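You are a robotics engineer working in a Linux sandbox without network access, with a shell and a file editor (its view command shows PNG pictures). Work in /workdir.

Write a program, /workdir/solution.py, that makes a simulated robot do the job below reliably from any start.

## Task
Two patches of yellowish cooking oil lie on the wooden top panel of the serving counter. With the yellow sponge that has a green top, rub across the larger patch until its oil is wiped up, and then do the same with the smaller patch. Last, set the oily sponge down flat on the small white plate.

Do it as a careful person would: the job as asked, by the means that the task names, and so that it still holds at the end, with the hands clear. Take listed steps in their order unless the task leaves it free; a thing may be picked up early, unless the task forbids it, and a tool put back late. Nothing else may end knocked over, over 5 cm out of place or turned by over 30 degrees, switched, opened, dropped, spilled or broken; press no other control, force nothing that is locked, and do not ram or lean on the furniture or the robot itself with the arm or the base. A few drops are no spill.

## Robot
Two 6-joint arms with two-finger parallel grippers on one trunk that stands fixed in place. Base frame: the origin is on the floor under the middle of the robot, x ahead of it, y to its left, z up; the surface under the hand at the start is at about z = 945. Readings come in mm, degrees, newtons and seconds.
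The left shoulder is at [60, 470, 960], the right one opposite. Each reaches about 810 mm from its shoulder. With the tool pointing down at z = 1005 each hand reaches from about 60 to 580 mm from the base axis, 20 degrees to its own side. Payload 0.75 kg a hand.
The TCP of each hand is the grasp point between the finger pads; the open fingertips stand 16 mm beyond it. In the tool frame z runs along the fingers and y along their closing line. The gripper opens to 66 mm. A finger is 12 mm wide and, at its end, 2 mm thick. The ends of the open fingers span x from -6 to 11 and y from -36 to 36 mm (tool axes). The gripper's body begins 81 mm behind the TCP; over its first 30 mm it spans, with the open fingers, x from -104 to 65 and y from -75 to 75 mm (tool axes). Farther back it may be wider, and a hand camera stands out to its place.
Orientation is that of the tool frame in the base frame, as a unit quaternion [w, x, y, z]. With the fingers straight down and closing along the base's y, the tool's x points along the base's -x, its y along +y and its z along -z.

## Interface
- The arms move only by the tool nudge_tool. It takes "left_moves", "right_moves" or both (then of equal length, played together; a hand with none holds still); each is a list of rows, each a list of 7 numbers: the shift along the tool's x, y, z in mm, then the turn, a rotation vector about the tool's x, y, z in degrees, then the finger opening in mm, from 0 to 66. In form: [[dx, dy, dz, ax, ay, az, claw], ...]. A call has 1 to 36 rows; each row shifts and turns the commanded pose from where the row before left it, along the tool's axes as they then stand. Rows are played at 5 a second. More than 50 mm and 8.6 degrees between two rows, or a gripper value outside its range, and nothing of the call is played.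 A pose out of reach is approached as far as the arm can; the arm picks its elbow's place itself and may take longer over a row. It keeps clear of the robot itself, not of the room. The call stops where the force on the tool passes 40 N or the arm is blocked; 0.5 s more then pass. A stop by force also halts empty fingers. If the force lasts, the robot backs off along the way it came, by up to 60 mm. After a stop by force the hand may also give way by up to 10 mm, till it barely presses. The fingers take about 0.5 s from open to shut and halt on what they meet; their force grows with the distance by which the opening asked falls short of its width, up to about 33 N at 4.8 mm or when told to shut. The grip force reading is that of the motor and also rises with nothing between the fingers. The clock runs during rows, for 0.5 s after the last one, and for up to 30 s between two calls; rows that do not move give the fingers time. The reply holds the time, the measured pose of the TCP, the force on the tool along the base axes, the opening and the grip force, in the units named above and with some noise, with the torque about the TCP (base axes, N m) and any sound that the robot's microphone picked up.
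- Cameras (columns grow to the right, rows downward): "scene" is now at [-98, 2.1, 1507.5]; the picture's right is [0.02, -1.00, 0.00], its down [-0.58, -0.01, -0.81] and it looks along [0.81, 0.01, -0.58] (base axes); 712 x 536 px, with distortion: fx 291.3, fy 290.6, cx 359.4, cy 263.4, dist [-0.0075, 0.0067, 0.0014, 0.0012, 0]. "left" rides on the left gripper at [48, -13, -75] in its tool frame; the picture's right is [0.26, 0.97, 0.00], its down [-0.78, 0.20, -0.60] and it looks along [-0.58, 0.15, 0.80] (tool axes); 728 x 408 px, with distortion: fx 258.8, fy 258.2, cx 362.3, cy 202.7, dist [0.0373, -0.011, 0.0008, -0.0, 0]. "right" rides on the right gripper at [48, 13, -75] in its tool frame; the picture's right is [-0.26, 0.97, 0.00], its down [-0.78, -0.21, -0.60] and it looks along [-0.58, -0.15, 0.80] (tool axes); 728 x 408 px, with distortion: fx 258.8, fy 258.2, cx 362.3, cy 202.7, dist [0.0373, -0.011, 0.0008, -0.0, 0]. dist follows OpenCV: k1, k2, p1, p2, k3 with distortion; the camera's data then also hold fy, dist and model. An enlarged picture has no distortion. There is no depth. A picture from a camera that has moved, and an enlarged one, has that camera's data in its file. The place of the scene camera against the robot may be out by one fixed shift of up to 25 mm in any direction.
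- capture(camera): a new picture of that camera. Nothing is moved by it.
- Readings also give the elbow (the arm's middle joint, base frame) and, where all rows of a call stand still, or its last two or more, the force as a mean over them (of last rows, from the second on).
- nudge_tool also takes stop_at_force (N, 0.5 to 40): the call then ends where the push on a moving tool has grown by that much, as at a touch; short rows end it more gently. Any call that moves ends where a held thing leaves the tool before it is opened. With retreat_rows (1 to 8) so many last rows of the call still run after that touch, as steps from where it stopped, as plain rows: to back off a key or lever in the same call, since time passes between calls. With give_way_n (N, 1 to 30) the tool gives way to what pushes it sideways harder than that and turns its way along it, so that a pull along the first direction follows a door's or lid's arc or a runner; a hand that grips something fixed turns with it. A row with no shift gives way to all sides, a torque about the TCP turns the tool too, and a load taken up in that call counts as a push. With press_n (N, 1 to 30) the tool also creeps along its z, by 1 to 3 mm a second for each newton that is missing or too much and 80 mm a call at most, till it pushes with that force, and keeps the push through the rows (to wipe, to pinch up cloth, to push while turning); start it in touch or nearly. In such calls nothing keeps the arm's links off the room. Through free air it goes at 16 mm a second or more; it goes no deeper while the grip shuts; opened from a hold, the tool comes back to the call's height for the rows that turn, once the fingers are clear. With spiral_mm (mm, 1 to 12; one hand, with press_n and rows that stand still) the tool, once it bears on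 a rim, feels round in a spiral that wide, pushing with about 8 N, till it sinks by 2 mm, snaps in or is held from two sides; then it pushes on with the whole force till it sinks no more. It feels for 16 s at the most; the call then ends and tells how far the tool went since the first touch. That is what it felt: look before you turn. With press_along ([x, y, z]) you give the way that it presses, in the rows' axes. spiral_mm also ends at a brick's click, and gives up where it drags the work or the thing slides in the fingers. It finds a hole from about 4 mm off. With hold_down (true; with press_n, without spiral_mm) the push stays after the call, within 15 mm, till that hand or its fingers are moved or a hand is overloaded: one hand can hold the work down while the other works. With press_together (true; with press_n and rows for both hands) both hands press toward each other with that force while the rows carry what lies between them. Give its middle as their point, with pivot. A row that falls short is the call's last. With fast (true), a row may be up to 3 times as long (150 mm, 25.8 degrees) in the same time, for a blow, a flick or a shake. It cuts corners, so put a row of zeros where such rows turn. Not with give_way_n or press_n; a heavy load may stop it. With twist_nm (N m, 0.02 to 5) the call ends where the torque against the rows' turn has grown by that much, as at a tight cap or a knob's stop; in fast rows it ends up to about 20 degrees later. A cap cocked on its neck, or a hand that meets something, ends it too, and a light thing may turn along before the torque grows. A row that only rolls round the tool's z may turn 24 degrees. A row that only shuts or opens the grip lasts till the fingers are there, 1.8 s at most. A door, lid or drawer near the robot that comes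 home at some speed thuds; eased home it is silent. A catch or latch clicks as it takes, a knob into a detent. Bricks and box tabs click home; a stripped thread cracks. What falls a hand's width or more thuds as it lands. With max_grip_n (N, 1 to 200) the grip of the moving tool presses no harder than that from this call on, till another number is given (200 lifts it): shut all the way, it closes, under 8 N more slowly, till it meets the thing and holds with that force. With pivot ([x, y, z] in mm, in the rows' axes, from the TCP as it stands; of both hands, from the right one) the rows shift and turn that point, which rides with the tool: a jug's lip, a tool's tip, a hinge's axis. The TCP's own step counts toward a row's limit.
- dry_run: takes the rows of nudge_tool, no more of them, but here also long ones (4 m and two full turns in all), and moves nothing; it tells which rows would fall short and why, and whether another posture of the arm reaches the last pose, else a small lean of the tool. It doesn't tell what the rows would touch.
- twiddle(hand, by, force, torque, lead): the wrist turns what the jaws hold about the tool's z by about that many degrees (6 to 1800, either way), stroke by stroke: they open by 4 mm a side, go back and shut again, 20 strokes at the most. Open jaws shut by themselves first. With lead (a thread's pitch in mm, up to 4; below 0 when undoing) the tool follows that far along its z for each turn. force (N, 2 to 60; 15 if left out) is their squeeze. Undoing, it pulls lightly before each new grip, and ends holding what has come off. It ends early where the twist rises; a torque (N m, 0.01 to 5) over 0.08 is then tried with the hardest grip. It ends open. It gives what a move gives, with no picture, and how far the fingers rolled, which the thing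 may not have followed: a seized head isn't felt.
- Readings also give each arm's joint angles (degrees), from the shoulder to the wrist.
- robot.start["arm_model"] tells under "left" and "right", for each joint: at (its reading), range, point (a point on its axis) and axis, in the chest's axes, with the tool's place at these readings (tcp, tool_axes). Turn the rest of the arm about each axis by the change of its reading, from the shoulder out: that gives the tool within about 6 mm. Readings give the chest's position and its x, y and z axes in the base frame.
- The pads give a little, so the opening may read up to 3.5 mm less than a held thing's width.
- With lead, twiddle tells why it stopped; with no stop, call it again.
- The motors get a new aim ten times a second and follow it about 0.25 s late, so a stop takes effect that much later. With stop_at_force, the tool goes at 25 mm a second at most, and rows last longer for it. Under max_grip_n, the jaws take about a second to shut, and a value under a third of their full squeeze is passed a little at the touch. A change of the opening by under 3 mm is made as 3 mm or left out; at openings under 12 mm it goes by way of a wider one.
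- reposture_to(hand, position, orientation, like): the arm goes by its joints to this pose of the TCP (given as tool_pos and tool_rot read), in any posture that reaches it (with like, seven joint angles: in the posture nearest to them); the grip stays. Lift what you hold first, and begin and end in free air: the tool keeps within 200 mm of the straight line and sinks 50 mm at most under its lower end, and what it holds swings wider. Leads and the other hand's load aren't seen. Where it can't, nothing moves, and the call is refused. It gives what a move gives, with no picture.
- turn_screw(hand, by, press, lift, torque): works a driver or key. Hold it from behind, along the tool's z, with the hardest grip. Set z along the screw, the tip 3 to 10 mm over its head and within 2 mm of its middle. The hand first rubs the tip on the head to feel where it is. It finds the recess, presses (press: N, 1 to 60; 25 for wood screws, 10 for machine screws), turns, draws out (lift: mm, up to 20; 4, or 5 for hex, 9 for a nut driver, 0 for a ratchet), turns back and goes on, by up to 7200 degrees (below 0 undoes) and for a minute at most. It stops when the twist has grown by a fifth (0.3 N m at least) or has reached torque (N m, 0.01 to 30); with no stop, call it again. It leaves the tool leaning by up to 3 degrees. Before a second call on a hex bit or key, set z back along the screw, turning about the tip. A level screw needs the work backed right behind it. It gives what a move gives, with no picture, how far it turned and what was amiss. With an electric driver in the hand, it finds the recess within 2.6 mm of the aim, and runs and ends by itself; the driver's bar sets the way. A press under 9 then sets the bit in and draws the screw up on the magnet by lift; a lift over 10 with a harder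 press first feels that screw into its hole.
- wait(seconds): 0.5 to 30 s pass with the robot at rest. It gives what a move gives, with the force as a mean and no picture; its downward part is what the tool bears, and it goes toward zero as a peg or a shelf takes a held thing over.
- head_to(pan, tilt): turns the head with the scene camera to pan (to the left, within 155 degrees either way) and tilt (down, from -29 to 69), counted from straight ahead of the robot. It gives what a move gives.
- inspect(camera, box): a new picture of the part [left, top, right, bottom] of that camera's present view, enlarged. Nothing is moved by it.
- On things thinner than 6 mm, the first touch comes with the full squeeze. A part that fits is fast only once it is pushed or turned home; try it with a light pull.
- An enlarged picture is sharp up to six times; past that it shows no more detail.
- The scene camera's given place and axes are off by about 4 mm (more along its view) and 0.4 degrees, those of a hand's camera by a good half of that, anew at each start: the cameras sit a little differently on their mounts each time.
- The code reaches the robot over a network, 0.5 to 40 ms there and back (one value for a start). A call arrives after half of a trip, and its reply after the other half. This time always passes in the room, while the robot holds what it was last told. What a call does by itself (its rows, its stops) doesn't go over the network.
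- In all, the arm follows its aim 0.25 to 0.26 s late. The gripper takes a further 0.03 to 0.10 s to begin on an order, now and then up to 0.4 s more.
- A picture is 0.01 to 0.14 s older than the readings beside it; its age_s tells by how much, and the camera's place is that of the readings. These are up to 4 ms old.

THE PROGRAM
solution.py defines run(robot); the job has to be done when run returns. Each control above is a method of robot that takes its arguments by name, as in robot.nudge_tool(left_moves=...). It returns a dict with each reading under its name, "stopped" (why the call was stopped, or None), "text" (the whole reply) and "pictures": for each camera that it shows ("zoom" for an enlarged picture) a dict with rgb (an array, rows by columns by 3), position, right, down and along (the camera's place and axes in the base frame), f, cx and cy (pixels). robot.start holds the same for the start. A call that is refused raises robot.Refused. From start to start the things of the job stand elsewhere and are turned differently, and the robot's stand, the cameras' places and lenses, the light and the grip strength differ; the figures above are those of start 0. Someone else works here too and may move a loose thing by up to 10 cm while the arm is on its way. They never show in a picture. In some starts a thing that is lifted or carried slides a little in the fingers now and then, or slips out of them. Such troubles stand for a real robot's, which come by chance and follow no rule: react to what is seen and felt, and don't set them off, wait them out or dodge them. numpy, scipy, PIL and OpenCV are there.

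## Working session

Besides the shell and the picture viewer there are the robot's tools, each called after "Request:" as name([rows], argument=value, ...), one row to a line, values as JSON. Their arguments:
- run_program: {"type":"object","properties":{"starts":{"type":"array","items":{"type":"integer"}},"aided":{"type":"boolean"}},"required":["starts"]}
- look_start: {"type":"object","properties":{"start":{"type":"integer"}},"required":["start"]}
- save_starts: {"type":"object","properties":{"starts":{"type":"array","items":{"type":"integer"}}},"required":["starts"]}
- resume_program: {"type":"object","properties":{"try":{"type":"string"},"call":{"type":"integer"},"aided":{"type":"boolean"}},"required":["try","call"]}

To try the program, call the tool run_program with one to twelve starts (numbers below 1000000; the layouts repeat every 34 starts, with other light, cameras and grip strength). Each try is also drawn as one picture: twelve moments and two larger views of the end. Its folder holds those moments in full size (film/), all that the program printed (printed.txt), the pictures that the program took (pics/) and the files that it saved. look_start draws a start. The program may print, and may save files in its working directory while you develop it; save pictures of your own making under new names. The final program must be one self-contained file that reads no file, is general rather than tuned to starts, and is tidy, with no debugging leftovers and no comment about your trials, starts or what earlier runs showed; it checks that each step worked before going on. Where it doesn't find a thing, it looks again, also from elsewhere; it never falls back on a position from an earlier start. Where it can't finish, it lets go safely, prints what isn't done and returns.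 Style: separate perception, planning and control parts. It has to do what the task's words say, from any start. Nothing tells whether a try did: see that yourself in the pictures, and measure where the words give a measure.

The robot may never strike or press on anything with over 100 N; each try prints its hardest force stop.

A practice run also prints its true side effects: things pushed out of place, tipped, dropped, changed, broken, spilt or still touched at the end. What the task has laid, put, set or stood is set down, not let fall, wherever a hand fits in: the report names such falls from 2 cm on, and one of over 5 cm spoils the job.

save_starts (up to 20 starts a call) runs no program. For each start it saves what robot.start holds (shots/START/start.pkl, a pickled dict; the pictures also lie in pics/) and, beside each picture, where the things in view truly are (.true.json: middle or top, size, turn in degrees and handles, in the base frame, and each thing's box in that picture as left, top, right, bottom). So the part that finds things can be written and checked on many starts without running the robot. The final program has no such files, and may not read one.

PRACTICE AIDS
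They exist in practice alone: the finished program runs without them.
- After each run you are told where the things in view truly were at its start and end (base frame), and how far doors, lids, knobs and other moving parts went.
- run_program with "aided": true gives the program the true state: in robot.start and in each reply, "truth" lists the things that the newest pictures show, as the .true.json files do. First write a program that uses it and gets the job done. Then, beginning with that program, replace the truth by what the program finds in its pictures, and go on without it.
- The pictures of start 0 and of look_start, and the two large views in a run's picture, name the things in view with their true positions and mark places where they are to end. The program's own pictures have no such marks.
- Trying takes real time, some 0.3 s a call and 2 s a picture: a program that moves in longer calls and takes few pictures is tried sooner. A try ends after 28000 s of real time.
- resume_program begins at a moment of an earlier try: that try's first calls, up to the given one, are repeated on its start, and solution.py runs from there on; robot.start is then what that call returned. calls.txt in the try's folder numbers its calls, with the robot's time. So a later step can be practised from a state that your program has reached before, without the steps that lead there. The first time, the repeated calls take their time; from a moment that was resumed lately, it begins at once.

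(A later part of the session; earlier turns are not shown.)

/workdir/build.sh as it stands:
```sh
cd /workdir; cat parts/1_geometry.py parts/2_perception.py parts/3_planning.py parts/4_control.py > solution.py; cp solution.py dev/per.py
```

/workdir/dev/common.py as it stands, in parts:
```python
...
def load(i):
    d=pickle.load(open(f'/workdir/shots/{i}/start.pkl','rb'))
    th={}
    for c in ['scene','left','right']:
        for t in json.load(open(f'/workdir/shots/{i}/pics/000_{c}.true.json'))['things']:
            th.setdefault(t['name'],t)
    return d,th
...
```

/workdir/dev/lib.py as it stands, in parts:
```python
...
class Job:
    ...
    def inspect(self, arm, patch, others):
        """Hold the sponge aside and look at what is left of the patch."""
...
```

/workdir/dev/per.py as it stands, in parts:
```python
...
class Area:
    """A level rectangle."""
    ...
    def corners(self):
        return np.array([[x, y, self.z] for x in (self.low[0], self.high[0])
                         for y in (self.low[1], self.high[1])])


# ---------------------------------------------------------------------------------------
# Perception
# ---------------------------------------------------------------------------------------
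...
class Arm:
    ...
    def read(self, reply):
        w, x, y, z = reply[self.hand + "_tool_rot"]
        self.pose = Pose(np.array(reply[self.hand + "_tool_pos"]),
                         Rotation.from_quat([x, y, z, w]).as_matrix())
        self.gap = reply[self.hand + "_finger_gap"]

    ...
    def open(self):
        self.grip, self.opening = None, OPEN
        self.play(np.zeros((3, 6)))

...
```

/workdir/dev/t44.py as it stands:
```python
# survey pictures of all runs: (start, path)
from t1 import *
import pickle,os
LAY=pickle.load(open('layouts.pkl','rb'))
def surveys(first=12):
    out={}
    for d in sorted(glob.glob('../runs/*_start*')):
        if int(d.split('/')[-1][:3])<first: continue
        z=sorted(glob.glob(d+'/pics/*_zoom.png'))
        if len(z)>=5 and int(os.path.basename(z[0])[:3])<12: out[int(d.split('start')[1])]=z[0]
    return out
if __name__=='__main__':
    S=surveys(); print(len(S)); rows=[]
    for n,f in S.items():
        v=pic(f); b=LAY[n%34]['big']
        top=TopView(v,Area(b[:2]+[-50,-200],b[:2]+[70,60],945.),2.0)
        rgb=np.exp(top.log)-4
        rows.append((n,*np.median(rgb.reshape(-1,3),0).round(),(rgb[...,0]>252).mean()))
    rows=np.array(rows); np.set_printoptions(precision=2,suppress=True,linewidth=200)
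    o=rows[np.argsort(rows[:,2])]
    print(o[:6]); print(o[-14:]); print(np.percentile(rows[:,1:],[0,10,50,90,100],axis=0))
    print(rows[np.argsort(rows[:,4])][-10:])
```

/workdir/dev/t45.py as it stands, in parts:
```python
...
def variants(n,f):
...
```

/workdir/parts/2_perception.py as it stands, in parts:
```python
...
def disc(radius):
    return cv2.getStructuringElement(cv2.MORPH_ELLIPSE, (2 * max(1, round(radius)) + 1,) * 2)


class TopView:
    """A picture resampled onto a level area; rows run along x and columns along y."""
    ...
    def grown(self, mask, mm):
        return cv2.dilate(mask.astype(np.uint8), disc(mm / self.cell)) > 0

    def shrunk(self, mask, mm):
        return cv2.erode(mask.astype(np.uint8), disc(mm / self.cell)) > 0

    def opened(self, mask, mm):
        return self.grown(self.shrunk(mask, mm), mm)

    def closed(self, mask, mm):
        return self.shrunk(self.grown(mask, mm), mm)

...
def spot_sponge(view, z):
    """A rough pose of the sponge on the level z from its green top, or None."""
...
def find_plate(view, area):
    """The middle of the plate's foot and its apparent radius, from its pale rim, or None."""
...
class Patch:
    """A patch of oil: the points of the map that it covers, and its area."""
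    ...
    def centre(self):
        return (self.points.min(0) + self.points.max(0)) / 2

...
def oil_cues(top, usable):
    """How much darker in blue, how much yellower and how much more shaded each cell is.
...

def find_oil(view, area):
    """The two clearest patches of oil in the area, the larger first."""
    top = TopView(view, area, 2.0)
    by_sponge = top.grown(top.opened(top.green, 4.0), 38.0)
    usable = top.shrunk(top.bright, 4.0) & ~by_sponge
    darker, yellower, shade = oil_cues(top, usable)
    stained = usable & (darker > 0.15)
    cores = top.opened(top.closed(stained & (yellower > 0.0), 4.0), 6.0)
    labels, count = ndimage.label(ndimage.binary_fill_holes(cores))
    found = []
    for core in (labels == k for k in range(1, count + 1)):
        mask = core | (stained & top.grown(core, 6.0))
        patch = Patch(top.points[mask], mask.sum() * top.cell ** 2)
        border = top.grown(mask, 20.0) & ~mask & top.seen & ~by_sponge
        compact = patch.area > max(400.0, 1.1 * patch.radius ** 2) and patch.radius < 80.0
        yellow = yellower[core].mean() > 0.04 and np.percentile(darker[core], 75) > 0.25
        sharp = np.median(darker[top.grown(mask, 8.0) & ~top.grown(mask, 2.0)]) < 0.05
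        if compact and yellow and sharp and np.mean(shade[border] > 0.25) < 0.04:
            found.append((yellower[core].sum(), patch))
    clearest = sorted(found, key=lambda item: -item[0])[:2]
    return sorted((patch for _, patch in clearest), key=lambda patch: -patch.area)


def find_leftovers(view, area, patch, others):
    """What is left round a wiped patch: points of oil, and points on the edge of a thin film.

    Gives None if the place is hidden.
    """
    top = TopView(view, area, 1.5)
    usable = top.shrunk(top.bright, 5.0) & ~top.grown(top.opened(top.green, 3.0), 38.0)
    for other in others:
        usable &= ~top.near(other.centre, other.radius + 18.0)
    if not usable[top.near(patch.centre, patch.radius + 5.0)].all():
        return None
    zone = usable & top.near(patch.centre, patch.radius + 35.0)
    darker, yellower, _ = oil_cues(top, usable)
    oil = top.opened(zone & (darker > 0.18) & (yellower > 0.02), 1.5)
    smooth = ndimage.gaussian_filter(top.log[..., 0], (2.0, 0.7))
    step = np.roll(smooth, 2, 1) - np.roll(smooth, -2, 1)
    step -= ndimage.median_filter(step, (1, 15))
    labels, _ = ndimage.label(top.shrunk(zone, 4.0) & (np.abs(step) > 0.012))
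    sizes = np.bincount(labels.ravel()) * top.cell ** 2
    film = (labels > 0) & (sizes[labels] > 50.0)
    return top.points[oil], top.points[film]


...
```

View /workdir/dev/v.png

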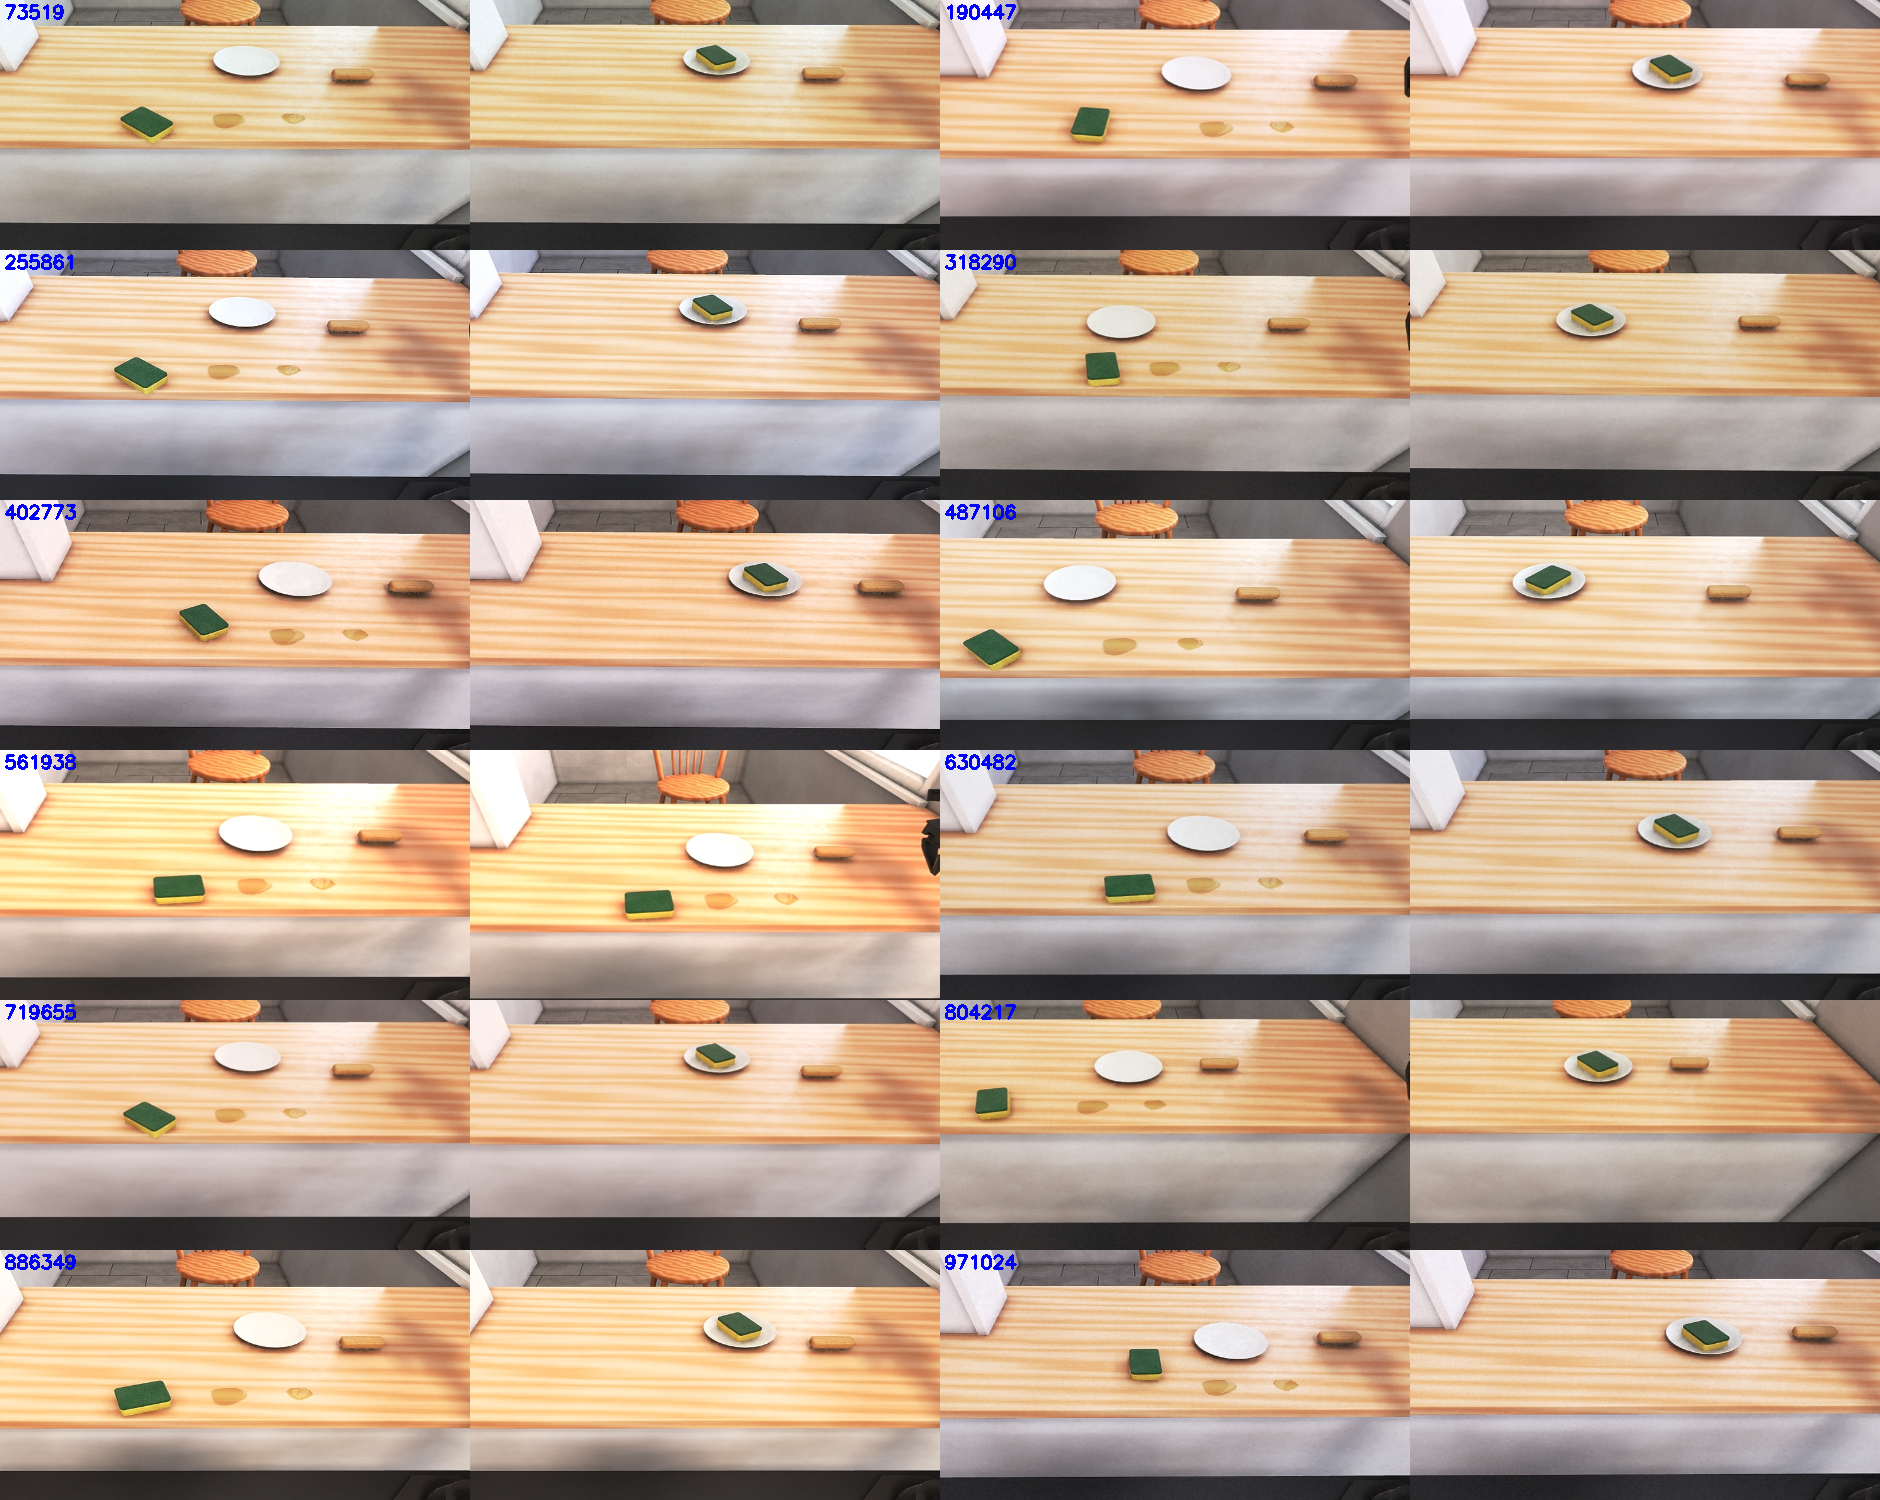

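```bash
cd /workdir/dev; cat > t47.py <<'EOF'
# cache the cue maps of all variants, so that detectors can be compared quickly
from t45 import *
def cues(view):
    top = TopView(view, A, 2.0)
    by_sponge = top.grown(top.opened(top.green, 4.0), 38.0)
    usable = top.shrunk(top.bright, 4.0) & ~by_sponge
    d,y,s = oil_cues(top, usable)
    return dict(d=d.astype(np.float16),y=y.astype(np.float16),s=s.astype(np.float16),usable=usable,by=by_sponge,seen=top.seen)
def job2(a):
    n,f=a
    return [(n,name,cues(v)) for name,v in variants(n,f)]
if __name__=='__main__':
    with Pool(2) as p: R=sum(p.map(job2,list(surveys().items())),[])
    pickle.dump(R,open('/tmp/oilcues.pkl','wb'))
EOF
time python3 t47.py; ls -la /tmp/oilcues.pkl
cat ../runs/039_start804217/printed.txt; awk '{print $0}' ../runs/039_start804217/calls.txt | cut -c1-110 | awk 'NR%12==0' | head -50
```

```text
-rw-r--r-- 1 agent agent 755226384 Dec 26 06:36 /tmp/oilcues.pkl
done: wipe up the larger patch
done: wipe up the smaller patch
done: set the sponge down on the plate
12 8.8 s inspect
24 17.3 s nudge_tool
36 23.0 s nudge_tool
48 30.1 s nudge_tool
60 36.3 s nudge_tool
72 42.2 s nudge_tool
84 62.3 s nudge_tool
96 93.2 s nudge_tool
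108 119.0 s nudge_tool
120 144.5 s nudge_tool
132 168.6 s nudge_tool
144 194.4 s nudge_tool
156 211.0 s nudge_tool
168 223.1 s nudge_tool
180 232.0 s nudge_tool
192 239.6 s capture
204 249.4 s nudge_tool
216 258.4 s nudge_tool
228 266.9 s nudge_tool
240 276.6 s nudge_tool
252 284.0 s nudge_tool
264 291.4 s capture
276 301.4 s nudge_tool
288 310.5 s nudge_tool
300 317.8 s nudge_tool
312 325.2 s capture
324 337.8 s capture
336 344.4 s nudge_tool
348 356.6 s nudge_tool
360 374.3 s nudge_tool
372 390.2 s nudge_tool
384 400.2 s capture
396 411.2 s inspect
real	0m34.458s
user	1m1.589s
sys	0m4.779s
```

```bash
cd /workdir/runs/039_start804217; ls; python3 - <<'EOF'
L=[l.split() for l in open('calls.txt')]
s=''
for l in L:
    if not l or not l[0].isdigit(): continue
    c={'nudge_tool':'n','capture':'C','inspect':'I','head_to':'H','wait':'w'}.get(l[3],'?')
    s+=c
    if int(l[0])%50==0: s+=f' {l[0]} {l[1]}\n'
print(s)
EOF
ls pics | grep png | tr '\n' ' '
```

```text
calls.txt
film
film.png
pics
printed.txt
solution.py
nnHwCIIIIIIIIInCInCnCnCnCnCnCnCnCnCnCCnnnnCnCnCnCn 50 31.2
CnCnCnCnCnCnCnCnCnCnCnCnnnInnnnnnnnnnnnnnnnnnnnnnn 100 98.4
nnnnnnnnnIInnnnnnnnnnnnnnnnnnnnnnnnnnnnnnnnnnIInnn 150 198.9
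nnnnnnnnnnnnnCnnnnCnCnnnnCnnnnnCnCnCnCnnnCnnnnnCnn 200 246.1
CnnnCnnnnnCnCnnnnCnnnnnnCnCnnnnCnnnnnnCnCnCnCnCnnn 250 283.0
CnnnnnnCnCnCnCnnnCnnnnnnCnCnCnnnCnnnnnCnCnCnCnCnnn 300 317.8
CnnnnnnCnCnCnCnCnnIIIInCInCnCnCnCnCnCnCnCnCnnnInnI 350 359.1
nnnnnIInnnInnnnnnIInnnnnnCnnnnnnnCnnCnCnCnnnIII
000_left.png 000_right.png 000_scene.png 006_scene.png 007_zoom.png 008_zoom.png 009_zoom.png 010_zoom.png 011_zoom.png 012_zoom.png 013_zoom.png 014_zoom.png 015_zoom.png 017_left.png 018_zoom.png 021_left.png 023_left.png 025_left.png 027_left.png 029_left.png 032_left.png 034_left.png 036_left.png 038_left.png 040_left.png 041_left.png 047_left.png 049_left.png 051_left.png 054_left.png 056_left.png 058_left.png 060_left.png 062_left.png 065_left.png 067_left.png 069_left.png 071_left.png 073_left.png 075_left.png 078_left.png 080_left.png 085_zoom.png 127_zoom.png 128_zoom.png 171_zoom.png 172_zoom.png 191_left.png 196_left.png 198_left.png 204_left.png 210_left.png 212_left.png 214_left.png 216_left.png 221_left.png 227_left.png 230_left.png 234_left.png 241_left.png 243_left.png 248_left.png 256_left.png 258_left.png 263_left.png 270_left.png 272_left.png 274_left.png 276_left.png 279_left.png 283_left.png 290_left.png 292_left.png 294_left.png 296_left.png 301_left.png 308_left.png 310_left.png 312_left.png 316_left.png 323_left.png 325_left.png 327_left.png 329_left.png 331_left.png 335_left.png 342_left.png 344_left.png 346_left.png 348_left.png 351_left.png 354_zoom.png 355_zoom.png 356_zoom.png 357_zoom.png 359_right.png 360_zoom.png 362_right.png 364_right.png 366_right.png 368_right.png 370_right.png 373_right.png 375_right.png 377_right.png 379_right.png 383_zoom.png 386_zoom.png 393_zoom.png 394_zoom.png 398_zoom.png 406_zoom.png 407_zoom.png 414_right.png 422_right.png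 425_right.png 427_right.png 429_right.png 434_zoom.png 435_zoom.png 436_zoom.png 
```

```bash
cd /workdir/dev; cat > t48.py <<'EOF'
from t45 import *
import sys
R=pickle.load(open('/tmp/oilcues.pkl','rb'))
top=TopView(pic(next(iter(surveys().values()))),A,2.0)
CL,OP=float(sys.argv[1]),float(sys.argv[2])
def feats2(c):
    darker,yellower,shade=(c[k].astype(np.float32) for k in 'dys'); usable,by_sponge,seen=c['usable'],c['by'],c['seen']
    stained = ndimage.binary_fill_holes(top.closed(usable & (darker > 0.15), CL))
    labels, count = ndimage.label(top.opened(stained, OP))
    step = cv2.morphologyEx(darker, cv2.MORPH_GRADIENT, disc(2))
    out=[]
    for core in (labels == k for k in range(1, count + 1)):
        mask = core | (stained & top.grown(core, 6.0)) if sys.argv[3]=='g' else core
        patch = Patch(top.points[mask], mask.sum() * top.cell ** 2)
        if patch.area<300 or patch.radius>90: continue
        border = top.grown(mask, 20.0) & ~mask & seen & ~by_sponge
        rim = mask & ~top.shrunk(mask, 2.0)
        out.append((*patch.centre[:2],patch.area,patch.area/patch.radius**2,patch.radius,yellower[core].mean(),np.percentile(darker[core], 75),
            np.median(darker[top.grown(mask, 8.0) & ~top.grown(mask, 2.0)]),np.mean(shade[border] > 0.25),np.percentile(step[rim],30),np.median(step[rim]),np.mean(~usable[border]),shade[core].mean()))
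    return np.array(out).reshape(-1,13)
def j(i): return R[i][0],R[i][1],feats2(R[i][2])
with Pool(2) as p: Q=p.map(j,range(len(R)))
np.set_printoptions(precision=3,suppress=True,linewidth=200)
T,F,miss=[],[],[]
for n,name,f in Q:
    L=LAY[n%34]; ist=np.zeros(len(f),bool)
    for k in ('big','small'):
        d=np.linalg.norm(f[:,:2]-L[k][:2],axis=1)
        if len(d) and d.min()<55:
            i=np.argmax((d<55)*f[:,2]); ist[i]=True; T.append(np.r_[f[i],n,k=='big'])
        else: miss.append((n,name,k))
    F+=[np.r_[r,n,np.linalg.norm(r[:2]-L['plate'][:2])] for r in f[~ist]]
T,F=np.array(T),np.array(F); pickle.dump((T,F),open('/tmp/TF.pkl','wb'))
print('miss',miss); print('   area comp r yellow d75 ring dark s30 s50 unus shade')
print(np.percentile(T[:,2:13],[0,.5,1,5,50,95,99,100],axis=0))
print('ratio big/small',np.percentile(T[::2,2]/T[1::2,2],[0,1,50,100]) if not miss else '')
G=F[(F[:,2]>400)&(F[:,3]>1.1)&(F[:,4]<80)&(F[:,8]<0.04)&(F[:,6]>0.25)&(F[:,6]<0.8)&(F[:,7]<0.06)]
print('false',len(G)); print(G[np.argsort(-G[:,10])][:14])
EOF
time python3 t48.py 4 6 g;  python3 t48.py 6 8 g
```

```text
miss []
   area comp r yellow d75 ring dark s30 s50 unus shade
[[ 868.       1.695   21.954   -0.026    0.373   -0.046    0.       0.31     0.425    0.       0.   ]
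 [ 963.6      1.735   23.324   -0.001    0.377   -0.043    0.       0.363    0.43     0.       0.   ]
 [1183.92     1.764   24.042    0.006    0.383   -0.042    0.       0.385    0.436    0.       0.   ]
 [1380.       1.87    24.739    0.044    0.404   -0.032    0.       0.406    0.449    0.       0.   ]
 [2262.       2.265   31.525    0.15     0.566    0.001    0.       0.459    0.486    0.       0.087]
 [3258.2      2.412   41.677    0.216    0.603    0.015    0.       0.506    0.539    0.       0.127]
 [3992.       2.465   43.717    0.238    0.613    0.018    0.       0.518    0.548    0.       0.138]
 [4120.       2.516   48.01     0.34     0.635    0.021    0.       0.529    0.564    0.       0.145]]
ratio big/small [1.933 1.954 2.082 3.562]
false 279
[[   846.      -235.       628.         2.006     17.692     -0.024      0.736      0.007      0.         0.263      0.653      0.154     -0.203    161.       343.176]
 [   848.      -196.       416.         2.08      14.142     -0.058      0.776     -0.         0.         0.476      0.599      0.        -0.187    105.       281.178]
 [   618.       387.       416.         1.28      18.028     -0.094      0.476      0.021      0.015      0.33       0.572      0.         0.306    115.       564.429]
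 [   618.       387.       416.         1.28      18.028     -0.094      0.477      0.023      0.015      0.329      0.571      0.         0.308    115.       564.429]
 [   597.       386.       548.         1.231     21.095     -0.062      0.465      0.012      0.         0.24       0.569      0.         0.263    154.       633.222]
 [   618.       387.       416.         1.28      18.028     -0.094      0.471      0.023      0.016      0.33       0.555      0.         0.302    115.       564.429]
 [   588.       395.      1004.         1.279     28.018     -0.274      0.752      0.057      0.         0.37       0.552      0.         0.323 630482.       562.288]
 [   845.      -131.       624.         2.152     17.029     -0.049      0.776     -0.002      0.         0.372      0.514      0.039     -0.151    124.       371.571]
 [   556.       381.       448.         1.378     18.028     -0.092      0.445      0.019      0.023      0.309      0.51       0.         0.333    416.       624.006]
 [   846.       -53.       600.         1.626     19.209     -0.051      0.729      0.044      0.035      0.391      0.498      0.211     -0.181    318.       359.089]
 [   849.      -133.       408.         2.519     12.728     -0.022      0.735      0.         0.         0.403      0.493      0.011     -0.109    119.       404.249]
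 [   843.      -121.       600.         1.961     17.493     -0.009      0.707      0.007      0.         0.339      0.479      0.102     -0.227    153.       393.081]
 [   844.      -123.       568.         2.051     16.643     -0.025      0.775      0.         0.         0.373      0.479      0.085     -0.196    160.       359.547]
 [   835.      -127.       492.         1.968     15.811     -0.056      0.769      0.028      0.016      0.393      0.474      0.169     -0.231    328.       361.321]]
miss []
   area comp r yellow d75 ring dark s30 s50 unus shade
[[ 664.       1.62    20.248   -0.027    0.374   -0.046    0.       0.309    0.426    0.       0.   ]
 [ 984.68     1.724   22.857   -0.001    0.378   -0.043    0.       0.382    0.431    0.       0.   ]
 [1253.88     1.776   24.278    0.006    0.384   -0.042    0.       0.387    0.436    0.       0.   ]
 [1388.       1.893   24.739    0.046    0.406   -0.031    0.       0.408    0.449    0.       0.   ]
 [2262.       2.266   31.525    0.15     0.567    0.001    0.       0.46     0.486    0.       0.087]
 [3268.       2.412   41.507    0.217    0.604    0.015    0.       0.506    0.539    0.       0.127]
 [4008.08     2.471   43.829    0.24     0.614    0.018    0.       0.518    0.548    0.       0.138]
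 [4120.       2.516   49.204    0.343    0.636    0.021    0.       0.527    0.562    0.       0.144]]
ratio big/small [1.933 1.954 2.082 4.645]
false 323
[[ 846.    -237.     652.       2.083   17.692   -0.023    0.736    0.008    0.       0.207    0.637    0.174   -0.202  161.     344.328]
 [ 848.    -196.     416.       2.08    14.142   -0.057    0.777   -0.       0.       0.476    0.599    0.      -0.193  105.     281.178]
 [ 597.     382.     460.       1.451   17.804   -0.062    0.442    0.011    0.       0.315    0.596    0.       0.287  154.     629.236]
 [ 846.     -54.     680.       2.      18.439   -0.053    0.741    0.031    0.036    0.4      0.542    0.193   -0.152  318.     359.755]
 [ 846.     -54.     680.       2.      18.439   -0.06     0.737    0.03     0.037    0.402    0.535    0.193   -0.155  318.     359.755]
 [ 603.     405.     652.       1.424   21.401   -0.252    0.728    0.056    0.038    0.418    0.466    0.009    0.304  122.     572.951]
 [ 603.     405.     652.       1.424   21.401   -0.262    0.725    0.056    0.038    0.413    0.459    0.009    0.307  122.     572.951]
 [ 816.    -494.    1792.       1.665   32.802   -0.002    0.635    0.059    0.       0.376    0.448    0.286    0.118  136.     520.363]
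 [ 840.    -266.     484.       1.681   16.971    0.025    0.771    0.04     0.002    0.386    0.446    0.062   -0.084  208.     286.4  ]
 [ 817.    -494.    2140.       1.776   34.713    0.077    0.602    0.052    0.002    0.391    0.441    0.271    0.087  306.     520.889]
 [ 828.    -497.     920.       1.463   25.08     0.157    0.486    0.024    0.       0.376    0.433    0.      -0.001  160.     548.345]
 [ 817.    -494.    2124.       1.763   34.713    0.075    0.605    0.055    0.002    0.391    0.431    0.271    0.087  306.     520.889]
 [ 847.    -122.     460.       1.451   17.804   -0.034    0.71     0.019    0.034    0.333    0.427    0.152   -0.173  102.     312.181]
 [ 602.      63.     436.       1.645   16.279    0.06     0.419    0.05     0.       0.213    0.424    0.       0.004  335.     105.309]]
real	0m8.940s
user	0m16.381s
sys	0m0.523s
```

```bash
cd /workdir/dev; python3 t48.py 4 6 g >/dev/null; cat > t49.py <<'EOF'
import pickle,numpy as np
np.set_printoptions(precision=3,suppress=True,linewidth=200)
T,F=pickle.load(open('/tmp/TF.pkl','rb'))
def gate(X,ring=0.05,comp=1.3,y=-0.06,s=0.3):
    return (X[:,2]>500)&(X[:,3]>comp)&(X[:,4]<80)&(X[:,5]>y)&(X[:,6]>0.28)&(X[:,7]<ring)&(X[:,8]+X[:,11]<0.04)&(X[:,10]>s)
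print(gate(T).all())
G=F[gate(F)]; sc=lambda X:X[:,2]*(X[:,5]+0.1)
print(len(G)); print(np.c_[G,sc(G)][np.argsort(-sc(G))][:15]); print(np.c_[T,sc(T)][np.argsort(sc(T))][:8])
EOF
python3 t49.py
```

```text
True
16
[[   645.      -268.      9240.         2.014     67.742     -0.026      0.619      0.007      0.         0.241      0.306      0.         0.269    230.       401.92     682.287]
 [   645.      -268.      9256.         2.017     67.742     -0.027      0.626      0.007      0.         0.243      0.309      0.         0.268    230.       401.92     678.051]
 [   830.      -494.      1984.         1.71      34.059      0.141      0.578      0.038      0.         0.302      0.379      0.004      0.027    123.       599.771    479.105]
 [   549.      -415.      5904.         1.402     64.885     -0.023      0.792      0.027      0.         0.258      0.309      0.         0.363 748033.       233.574    451.954]
 [   640.      -251.      6780.         1.681     63.506     -0.044      0.776      0.039      0.         0.221      0.304      0.         0.367    168.       388.12     377.505]
 [   640.      -251.      6756.         1.675     63.506     -0.046      0.767      0.039      0.         0.217      0.302      0.         0.364    168.       388.12     363.287]
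 [   653.      -273.      6484.         1.677     62.177     -0.055      0.778      0.031      0.         0.251      0.329      0.         0.315    117.       250.162    292.907]
 [   804.      -495.      1604.         1.565     32.016      0.08       0.488      0.014      0.         0.296      0.392      0.         0.011    328.       648.472    287.925]
 [   654.      -273.      6484.         1.692     61.911     -0.058      0.773      0.033      0.         0.254      0.326      0.         0.314    117.       250.2      274.765]
 [   816.      -494.      2124.         1.696     35.384      0.023      0.594      0.034      0.         0.274      0.346      0.         0.003    157.       593.128    261.285]
 [   828.      -497.       920.         1.463     25.08       0.157      0.486      0.024      0.         0.376      0.433      0.        -0.001    160.       548.345    236.367]
 [   846.       -47.      1056.         1.805     24.187     -0.033      0.925      0.002      0.         0.439      0.602      0.        -0.029    318.       355.124     70.682]
 [   846.       113.       856.         1.977     20.809     -0.037      1.13       0.024      0.         0.801      0.983      0.         0.133    318.       277.764     54.133]
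 [   847.       -96.       552.         2.083     16.279     -0.029      0.989      0.         0.         0.774      0.993      0.024      0.035    416.       281.258     39.198]
 [   845.      -131.       624.         2.152     17.029     -0.049      0.776     -0.002      0.         0.372      0.514      0.039     -0.151    124.       371.571     31.751]]
[[   311.      -235.       872.         1.809     21.954      0.051      0.417     -0.033      0.         0.364      0.479      0.         0.009    411.         0.       131.788]
 [   315.      -228.      1488.         2.381     25.         0.006      0.41      -0.043      0.         0.47       0.528      0.         0.012    309.         0.       158.1  ]
 [   322.      -286.      1028.         1.876     23.409      0.055      0.528     -0.014      0.         0.421      0.521      0.         0.002      1.         0.       159.301]
 [   307.      -231.      1396.         2.289     24.698      0.026      0.401     -0.039      0.         0.472      0.529      0.         0.018      6.         0.       175.993]
 [   315.      -228.      1488.         2.381     25.         0.024      0.413     -0.043      0.         0.477      0.533      0.         0.029    309.         0.       185.082]
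 [   313.      -234.      1496.         2.394     25.         0.026      0.45      -0.034      0.         0.493      0.54       0.         0.001    155.         0.       188.359]
 [   365.      -276.      1364.         2.076     25.632      0.041      0.385     -0.025      0.         0.387      0.466      0.         0.011 561938.         0.       192.122]
 [   365.      -276.      1376.         2.094     25.632      0.042      0.389     -0.025      0.         0.394      0.467      0.         0.012 561938.         0.       195.719]]
```

```bash
cd /workdir/dev; python3 - <<'EOF'
import cv2,numpy as np,glob
d='../runs/039_start804217/pics/'
ns=[191,196,198,204,210,212,214,216,221,227,230,234,241,243,248,256,258,263,270,276,279,283,290,296,301,308,312,316,323,331,335,342,346,351]
ims=[]
for n in ns:
    im=cv2.imread(d+f'{n:03d}_left.png')[40:400,150:620]; im=cv2.resize(im,(300,230)); cv2.putText(im,str(n),(4,18),0,.6,(255,0,0),2); ims.append(im)
while len(ims)%6: ims.append(ims[0]*0)
cv2.imwrite('v.png',np.vstack([np.hstack(ims[i:i+6]) for i in range(0,len(ims),6)]))
EOF
```

```text
(no output)
```

View /workdir/dev/v.png

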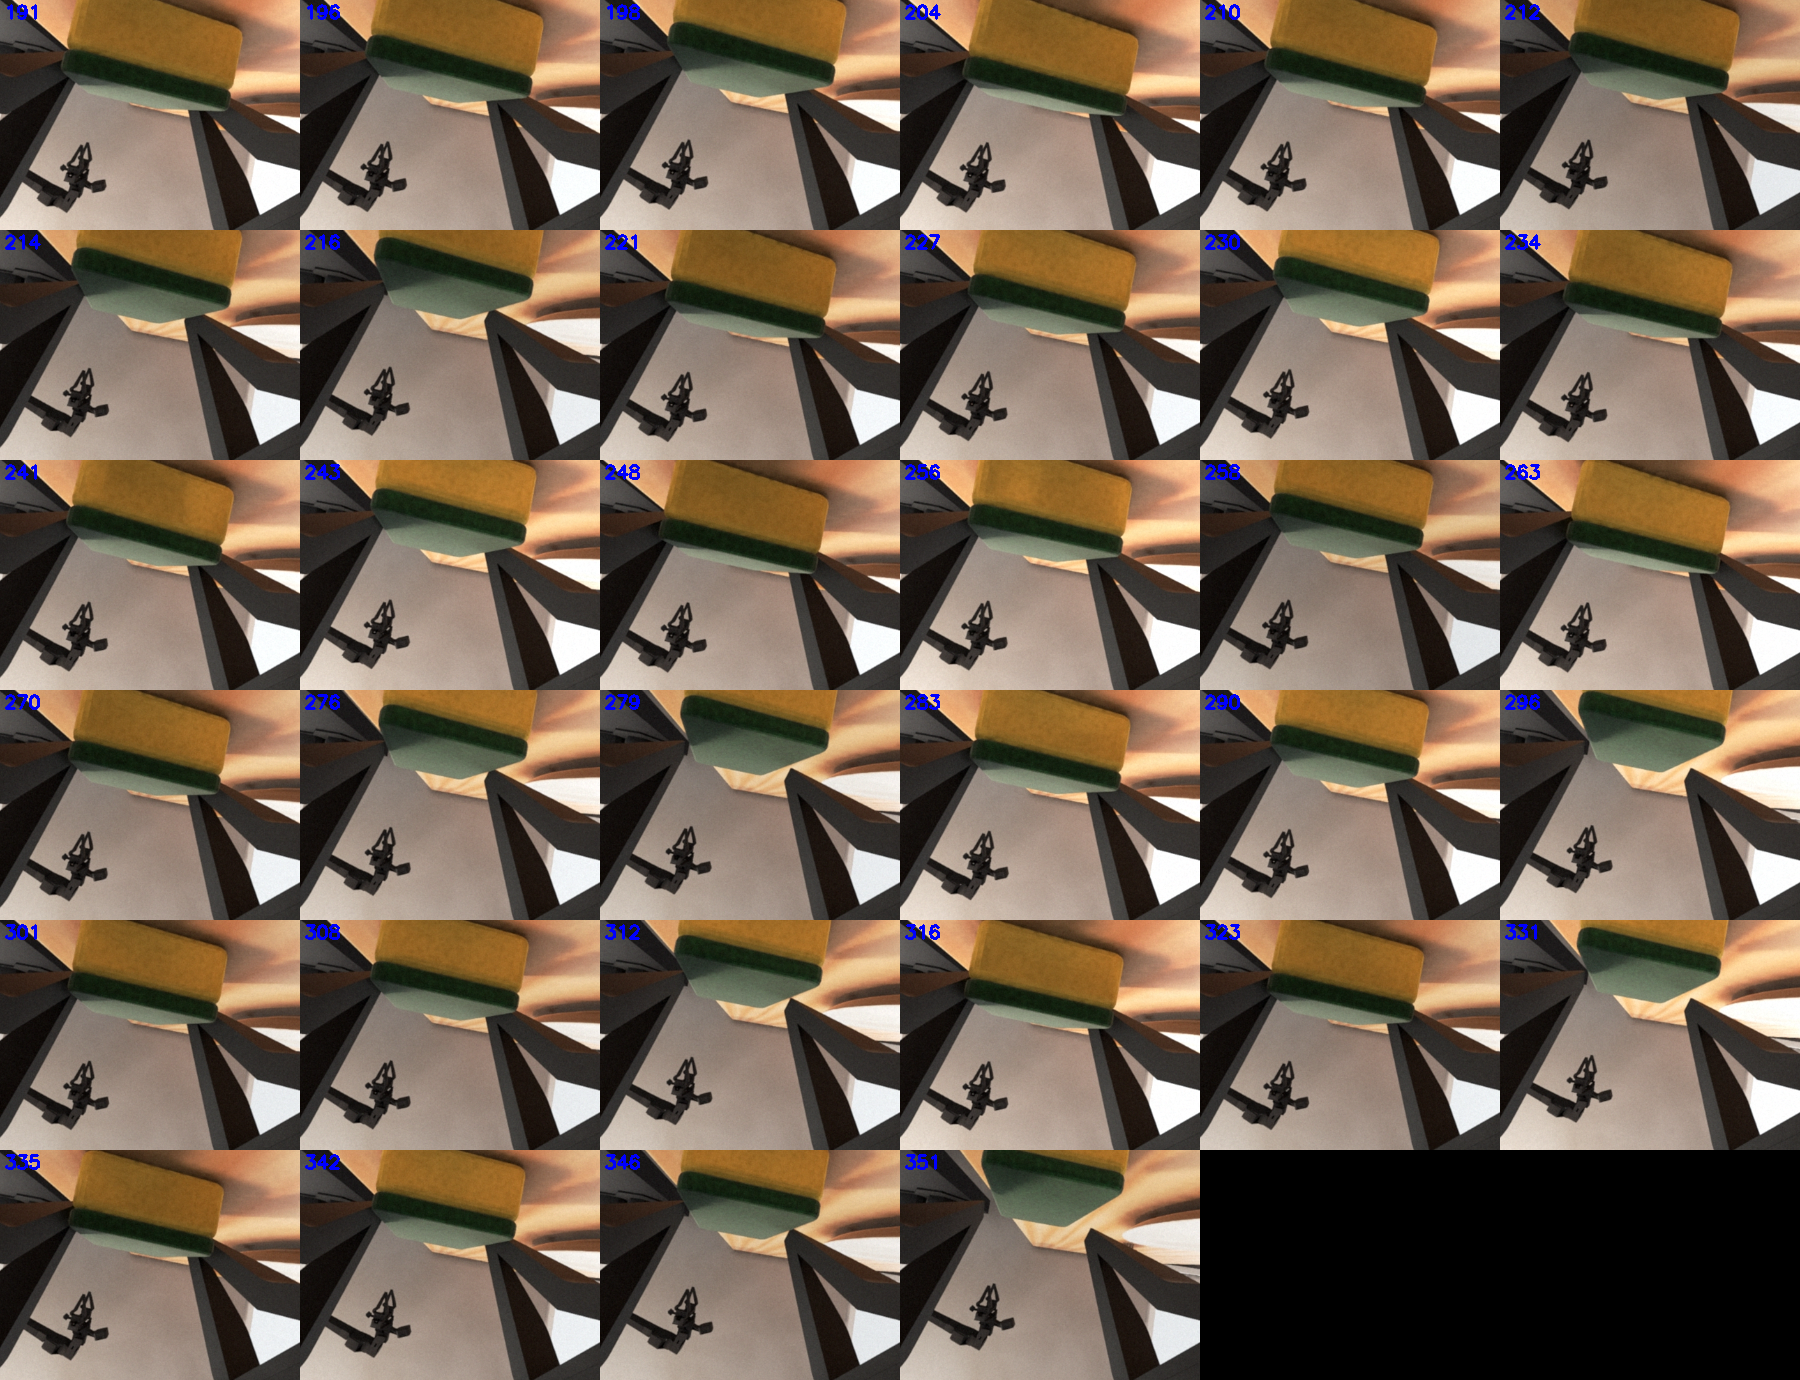

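```bash
cd /workdir; python3 - <<'EOF'
p='parts/2_perception.py'
s=open(p).read()
a=s.index('def find_oil(view, area):'); b=s.index('def find_leftovers(')
new='''def find_oil(view, area):
    """The two clearest patches of oil in the area, the larger first.

    A patch is a compact, sharp-edged stain with bare wood all round it.
    """
    top = TopView(view, area, 2.0)
    by_sponge = top.grown(top.opened(top.green, 4.0), 38.0)
    usable = top.shrunk(top.bright, 4.0) & ~by_sponge
    darker, yellower, shade = oil_cues(top, usable)
    bare = by_sponge | (usable & (shade < 0.25))
    steepness = cv2.morphologyEx(darker, cv2.MORPH_GRADIENT, disc(2))
    stained = ndimage.binary_fill_holes(top.closed(usable & (darker > 0.15), 4.0))
    labels, count = ndimage.label(top.opened(stained, 6.0))
    found = []
    for core in (labels == k for k in range(1, count + 1)):
        mask = core | (stained & top.grown(core, 6.0))
        patch = Patch(top.points[mask], mask.sum() * top.cell ** 2)
        edge = np.median(steepness[mask & ~top.shrunk(mask, 2.0)])
        compact = patch.area > max(500.0, 1.2 * patch.radius ** 2) and patch.radius < 80.0
        oily = yellower[core].mean() > -0.06 and shade[core].mean() < 0.21
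        fringe = np.median(darker[top.grown(mask, 8.0) & ~top.grown(mask, 2.0)])
        alone = area.contains(patch.points, 6.0) and bare[top.grown(mask, 20.0)].mean() > 0.96
        if compact and oily and alone and edge > 0.3 and fringe < 0.05:
            found.append((edge, patch))
    clearest = sorted(found, key=lambda item: -item[0])[:2]
    return sorted((patch for _, patch in clearest), key=lambda patch: -patch.area)


'''
s=s[:a]+new+s[b:]
open(p,'w').write(s)
p='parts/1_geometry.py'
s=open(p).read()
s=s.replace('''                         for y in (self.low[1], self.high[1])])
''','''                         for y in (self.low[1], self.high[1])])

    def contains(self, points, margin):
        return np.all((points[:, :2] > self.low + margin) & (points[:, :2] < self.high - margin))
''')
open(p,'w').write(s)
EOF
sh build.sh; cd dev; cat > t50.py <<'EOF'
from t45 import *
import per,inspect
src=inspect.getsource(per.find_oil).replace('[:2]\n','[:]\n'); exec(src.replace('def find_oil','def find_all'))
def job3(a):
    n,f=a
    return [(n,name,[(p.centre[:2],p.area,p.radius) for p in find_all(v,A)]) for name,v in variants(n,f)]
if __name__=='__main__':
    with Pool(2) as p: R=sum(p.map(job3,list(surveys().items())),[])
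    bad=0
    for n,name,ps in R:
        L=LAY[n%34]
        if len(ps)!=2 or any(np.linalg.norm(c-L[k][:2])>55 for (c,_,_),k in zip(ps,('big','small'))): bad+=1; print(n,name,ps)
    print(len(R),'bad',bad)
EOF
time python3 t50.py
```

```text
134 hot [(array([469.,  68.]), np.float64(3160.0), np.float64(37.21558813185679)), (array([477., -70.]), np.float64(1584.0), np.float64(26.627053911388696)), (array([ 684., -210.]), np.float64(540.0), np.float64(18.439088914585774))]
525 bad 1
real	0m37.989s
user	1m12.419s
sys	0m2.454s
```

```bash
cd /workdir/dev; cat > t51.py <<'EOF'
# stress: wider gains, casts, blur and grain; all head-camera finders on the survey pictures
from t45 import *
import os
def distort(v,g,rng,lo,hi):
    w=copy.copy(v); gain=rng.uniform(lo,hi)/g*np.array([rng.uniform(.9,1.1),1,rng.uniform(.85,1.15)])
    im=cv2.GaussianBlur(v.rgb.astype(np.float32),(0,0),rng.uniform(.1,1.6))
    w.rgb=np.clip(im*gain+rng.normal(0,rng.uniform(0,4),v.rgb.shape),0,255).astype(np.uint8)
    return w
def job4(a):
    n,f=a; v=pic(f); rng=np.random.default_rng(n+7); L=LAY[n%34]; b=L['big']
    top=TopView(v,Area(b[:2]+[-50,-200],b[:2]+[70,60],945.),2.0)
    g=np.median(np.exp(top.log[...,1])-4); out=[]
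    p0=find_plate(v,A); s0=spot_sponge(v,945.)
    for name,lo,hi in (('hot',228,255),('dark',100,150)):
        w=distort(v,g,rng,lo,hi)
        ps=find_oil(w,A); pl=find_plate(w,A); sp=spot_sponge(w,945.)
        oil=len(ps)==2 and all(np.linalg.norm(p.centre[:2]-L[k][:2])<55 for p,k in zip(ps,('big','small')))
        out.append((n,name,oil,len(ps),np.inf if pl is None else np.linalg.norm(pl[0]-p0[0]),np.inf if pl is None else pl[1]-p0[1],np.inf if sp is None else np.linalg.norm(sp.position-s0.position)))
    return out
if __name__=='__main__':
    with Pool(2) as p: R=sum(p.map(job4,list(surveys().items())),[])
    for kind in ('hot','dark'):
        Q=[r for r in R if r[1]==kind]
        print(kind,'oil bad',[(r[0],r[3]) for r in Q if not r[2]])
        print('  plate bad',[(r[0],round(r[4],1)) for r in Q if r[4]>4], 'radius',np.percentile([r[5] for r in Q if r[4]<4],[0,5,50,95,100]).round(2))
        print('  sponge bad',[(r[0],round(r[6],1)) for r in Q if r[6]>6])
    for f in sorted(glob.glob('../runs/039_start561938/pics/*_zoom.png')):
        v=pic(f); print(os.path.basename(f),v.size,[(p.centre.round(),p.area) for p in find_oil(v,A)])
EOF
time python3 t51.py
```

```text
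hot oil bad [(561938, 1)]
  plate bad [(169, inf), (213, inf), (311, inf), (333, inf), (238018, inf), (1715, inf), (255861, inf)] radius [-0.47 -0.14  0.45  1.36  3.02]
  sponge bad []
dark oil bad []
  plate bad [(15, inf)] radius [-0.76 -0.11  0.17  0.63  1.1 ]
  sponge bad [(114, np.float64(28.7)), (329, inf)]
007_zoom.png [712 539] [(array([ 358., -136.,  945.]), np.float64(3196.0)), (array([ 365., -276.,  945.]), np.float64(1384.0))]
008_zoom.png [712 539] []
009_zoom.png [712 539] [(array([ 358., -135.,  945.]), np.float64(3188.0)), (array([ 365., -276.,  945.]), np.float64(1364.0))]
010_zoom.png [712 539] []
011_zoom.png [712 539] [(array([ 358., -134.,  945.]), np.float64(3192.0)), (array([ 365., -276.,  945.]), np.float64(1352.0))]
015_zoom.png [712 539] [(array([ 361., -135.,  945.]), np.float64(3260.0)), (array([ 368., -276.,  945.]), np.float64(1304.0))]
019_zoom.png [712 539] [(array([ 356., -136.,  945.]), np.float64(3176.0)), (array([ 363., -276.,  945.]), np.float64(1420.0))]
023_zoom.png [712 539] [(array([ 358., -136.,  945.]), np.float64(3216.0)), (array([ 365., -276.,  945.]), np.float64(1400.0))]
027_zoom.png [712 539] [(array([ 358., -134.,  945.]), np.float64(3220.0)), (array([ 365., -276.,  945.]), np.float64(1376.0))]
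real	0m41.458s
user	1m18.694s
sys	0m1.444s
```

```bash
cd /workdir/dev; python3 t44.py; ls ../shots | wc -l; ls ../shots/5000; du -sh ../shots ../runs; df -h /workdir | tail -1
```

```text
175
[[     1.    175.    149.    118.      0.]
 [   314.    192.    158.    117.      0.]
 [   334.    202.    168.    127.      0.]
 [  1987.    214.    172.    131.      0.]
 [   309.    219.    174.    129.      0.]
 [102014.    201.    175.    144.      0.]]
[[   118.      255.      225.      192.        0.78]
 [   165.      254.      225.      179.        0.83]
 [   117.      255.      225.      180.        0.81]
 [   213.      254.      226.      174.        0.84]
 [    23.      254.      227.      191.        0.75]
 [   108.      254.      228.      177.        0.84]
 [   124.      251.      228.      185.        0.44]
 [   107.      255.      232.      177.        0.83]
 [   329.      255.      234.      181.        0.88]
 [561938.      255.      235.      175.        0.91]
 [   148.      254.      237.      184.        0.82]
 [   113.      254.      242.      193.        0.81]
 [    15.      255.      249.      203.        0.88]
 [   114.      254.      254.      218.        0.95]]
[[175.   149.   117.     0.  ]
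 [222.   189.   142.     0.  ]
 [239.   205.   161.     0.  ]
 [254.   223.   178.     0.81]
 [255.   254.   218.     0.95]]
[[   161.      254.      224.      165.        0.83]
 [   418.      255.      224.      185.        0.83]
 [   165.      254.      225.      179.        0.83]
 [   108.      254.      228.      177.        0.84]
 [   213.      254.      226.      174.        0.84]
 [   142.      255.      182.      120.        0.84]
 [    15.      255.      249.      203.        0.88]
 [   329.      255.      234.      181.        0.88]
 [561938.      255.      235.      175.        0.91]
 [   114.      254.      254.      218.        0.95]]
60
pics
start.pkl
245M	../shots
7.6G	../runs
/dev/vda        252G   11G   72G  13% /
```

Request:
save_starts(starts=[600000,600001,600002,600003,600004,600005,600006,600007,600008,600009,600010,600011,600012,600013,600014,600015,600016,600017,600018,561938])

```text
shots/600000: start.pkl, pics/000_scene.true.json, pics/000_right.true.json, pics/000_left.true.json
shots/600001: start.pkl, pics/000_scene.true.json, pics/000_right.true.json, pics/000_left.true.json
shots/600002: start.pkl, pics/000_scene.true.json, pics/000_right.true.json, pics/000_left.true.json
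shots/600003: start.pkl, pics/000_scene.true.json, pics/000_right.true.json, pics/000_left.true.json
shots/600004: start.pkl, pics/000_scene.true.json, pics/000_right.true.json, pics/000_left.true.json
shots/600005: start.pkl, pics/000_scene.true.json, pics/000_right.true.json, pics/000_left.true.json
shots/600006: start.pkl, pics/000_scene.true.json, pics/000_right.true.json, pics/000_left.true.json
shots/600007: start.pkl, pics/000_scene.true.json, pics/000_right.true.json, pics/000_left.true.json
shots/600008: start.pkl, pics/000_scene.true.json, pics/000_right.true.json, pics/000_left.true.json
shots/600009: start.pkl, pics/000_scene.true.json, pics/000_right.true.json, pics/000_left.true.json
shots/600010: start.pkl, pics/000_scene.true.json, pics/000_right.true.json, pics/000_left.true.json
shots/600011: start.pkl, pics/000_scene.true.json, pics/000_right.true.json, pics/000_left.true.json
shots/600012: start.pkl, pics/000_scene.true.json, pics/000_right.true.json, pics/000_left.true.json
shots/600013: start.pkl, pics/000_scene.true.json, pics/000_right.true.json, pics/000_left.true.json
shots/600014: start.pkl, pics/000_scene.true.json, pics/000_right.true.json, pics/000_left.true.json
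shots/600015: start.pkl, pics/000_scene.true.json, pics/000_right.true.json, pics/000_left.true.json
shots/600016: start.pkl, pics/000_scene.true.json, pics/000_right.true.json, pics/000_left.true.json
shots/600017: start.pkl, pics/000_scene.true.json, pics/000_right.true.json, pics/000_left.true.json
shots/600018: start.pkl, pics/000_scene.true.json, pics/000_right.true.json, pics/000_left.true.json
shots/561938: start.pkl, pics/000_scene.true.json, pics/000_right.true.json, pics/000_left.true.json
```

```bash
cd /workdir/dev; cat > t52.py <<'EOF'
from t51 import *
S=surveys(); ims=[]
for n,k in [(169,0),(213,0),(311,0),(333,0),(238018,0),(1715,0),(255861,0),(561938,0),(15,1),(329,1),(114,2),(15,2)]:
    v=pic(S[n]); rng=np.random.default_rng(n+7); L=LAY[n%34]; b=L['big']
    top=TopView(v,Area(b[:2]+[-50,-200],b[:2]+[70,60],945.),2.0)
    g=np.median(np.exp(top.log[...,1])-4)
    ws=[distort(v,g,rng,lo,hi) for lo,hi in ((228,255),(100,150))]+[v]
    im=ws[k].rgb[80:360,80:680,::-1].copy(); cv2.putText(im,f'{n} {k}',(4,18),0,.6,(255,0,0),2); ims.append(im)
cv2.imwrite('v.png',np.vstack([np.hstack(ims[i:i+3]) for i in range(0,len(ims),3)]))
EOF
python3 t52.py
```

```text
(no output)
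```

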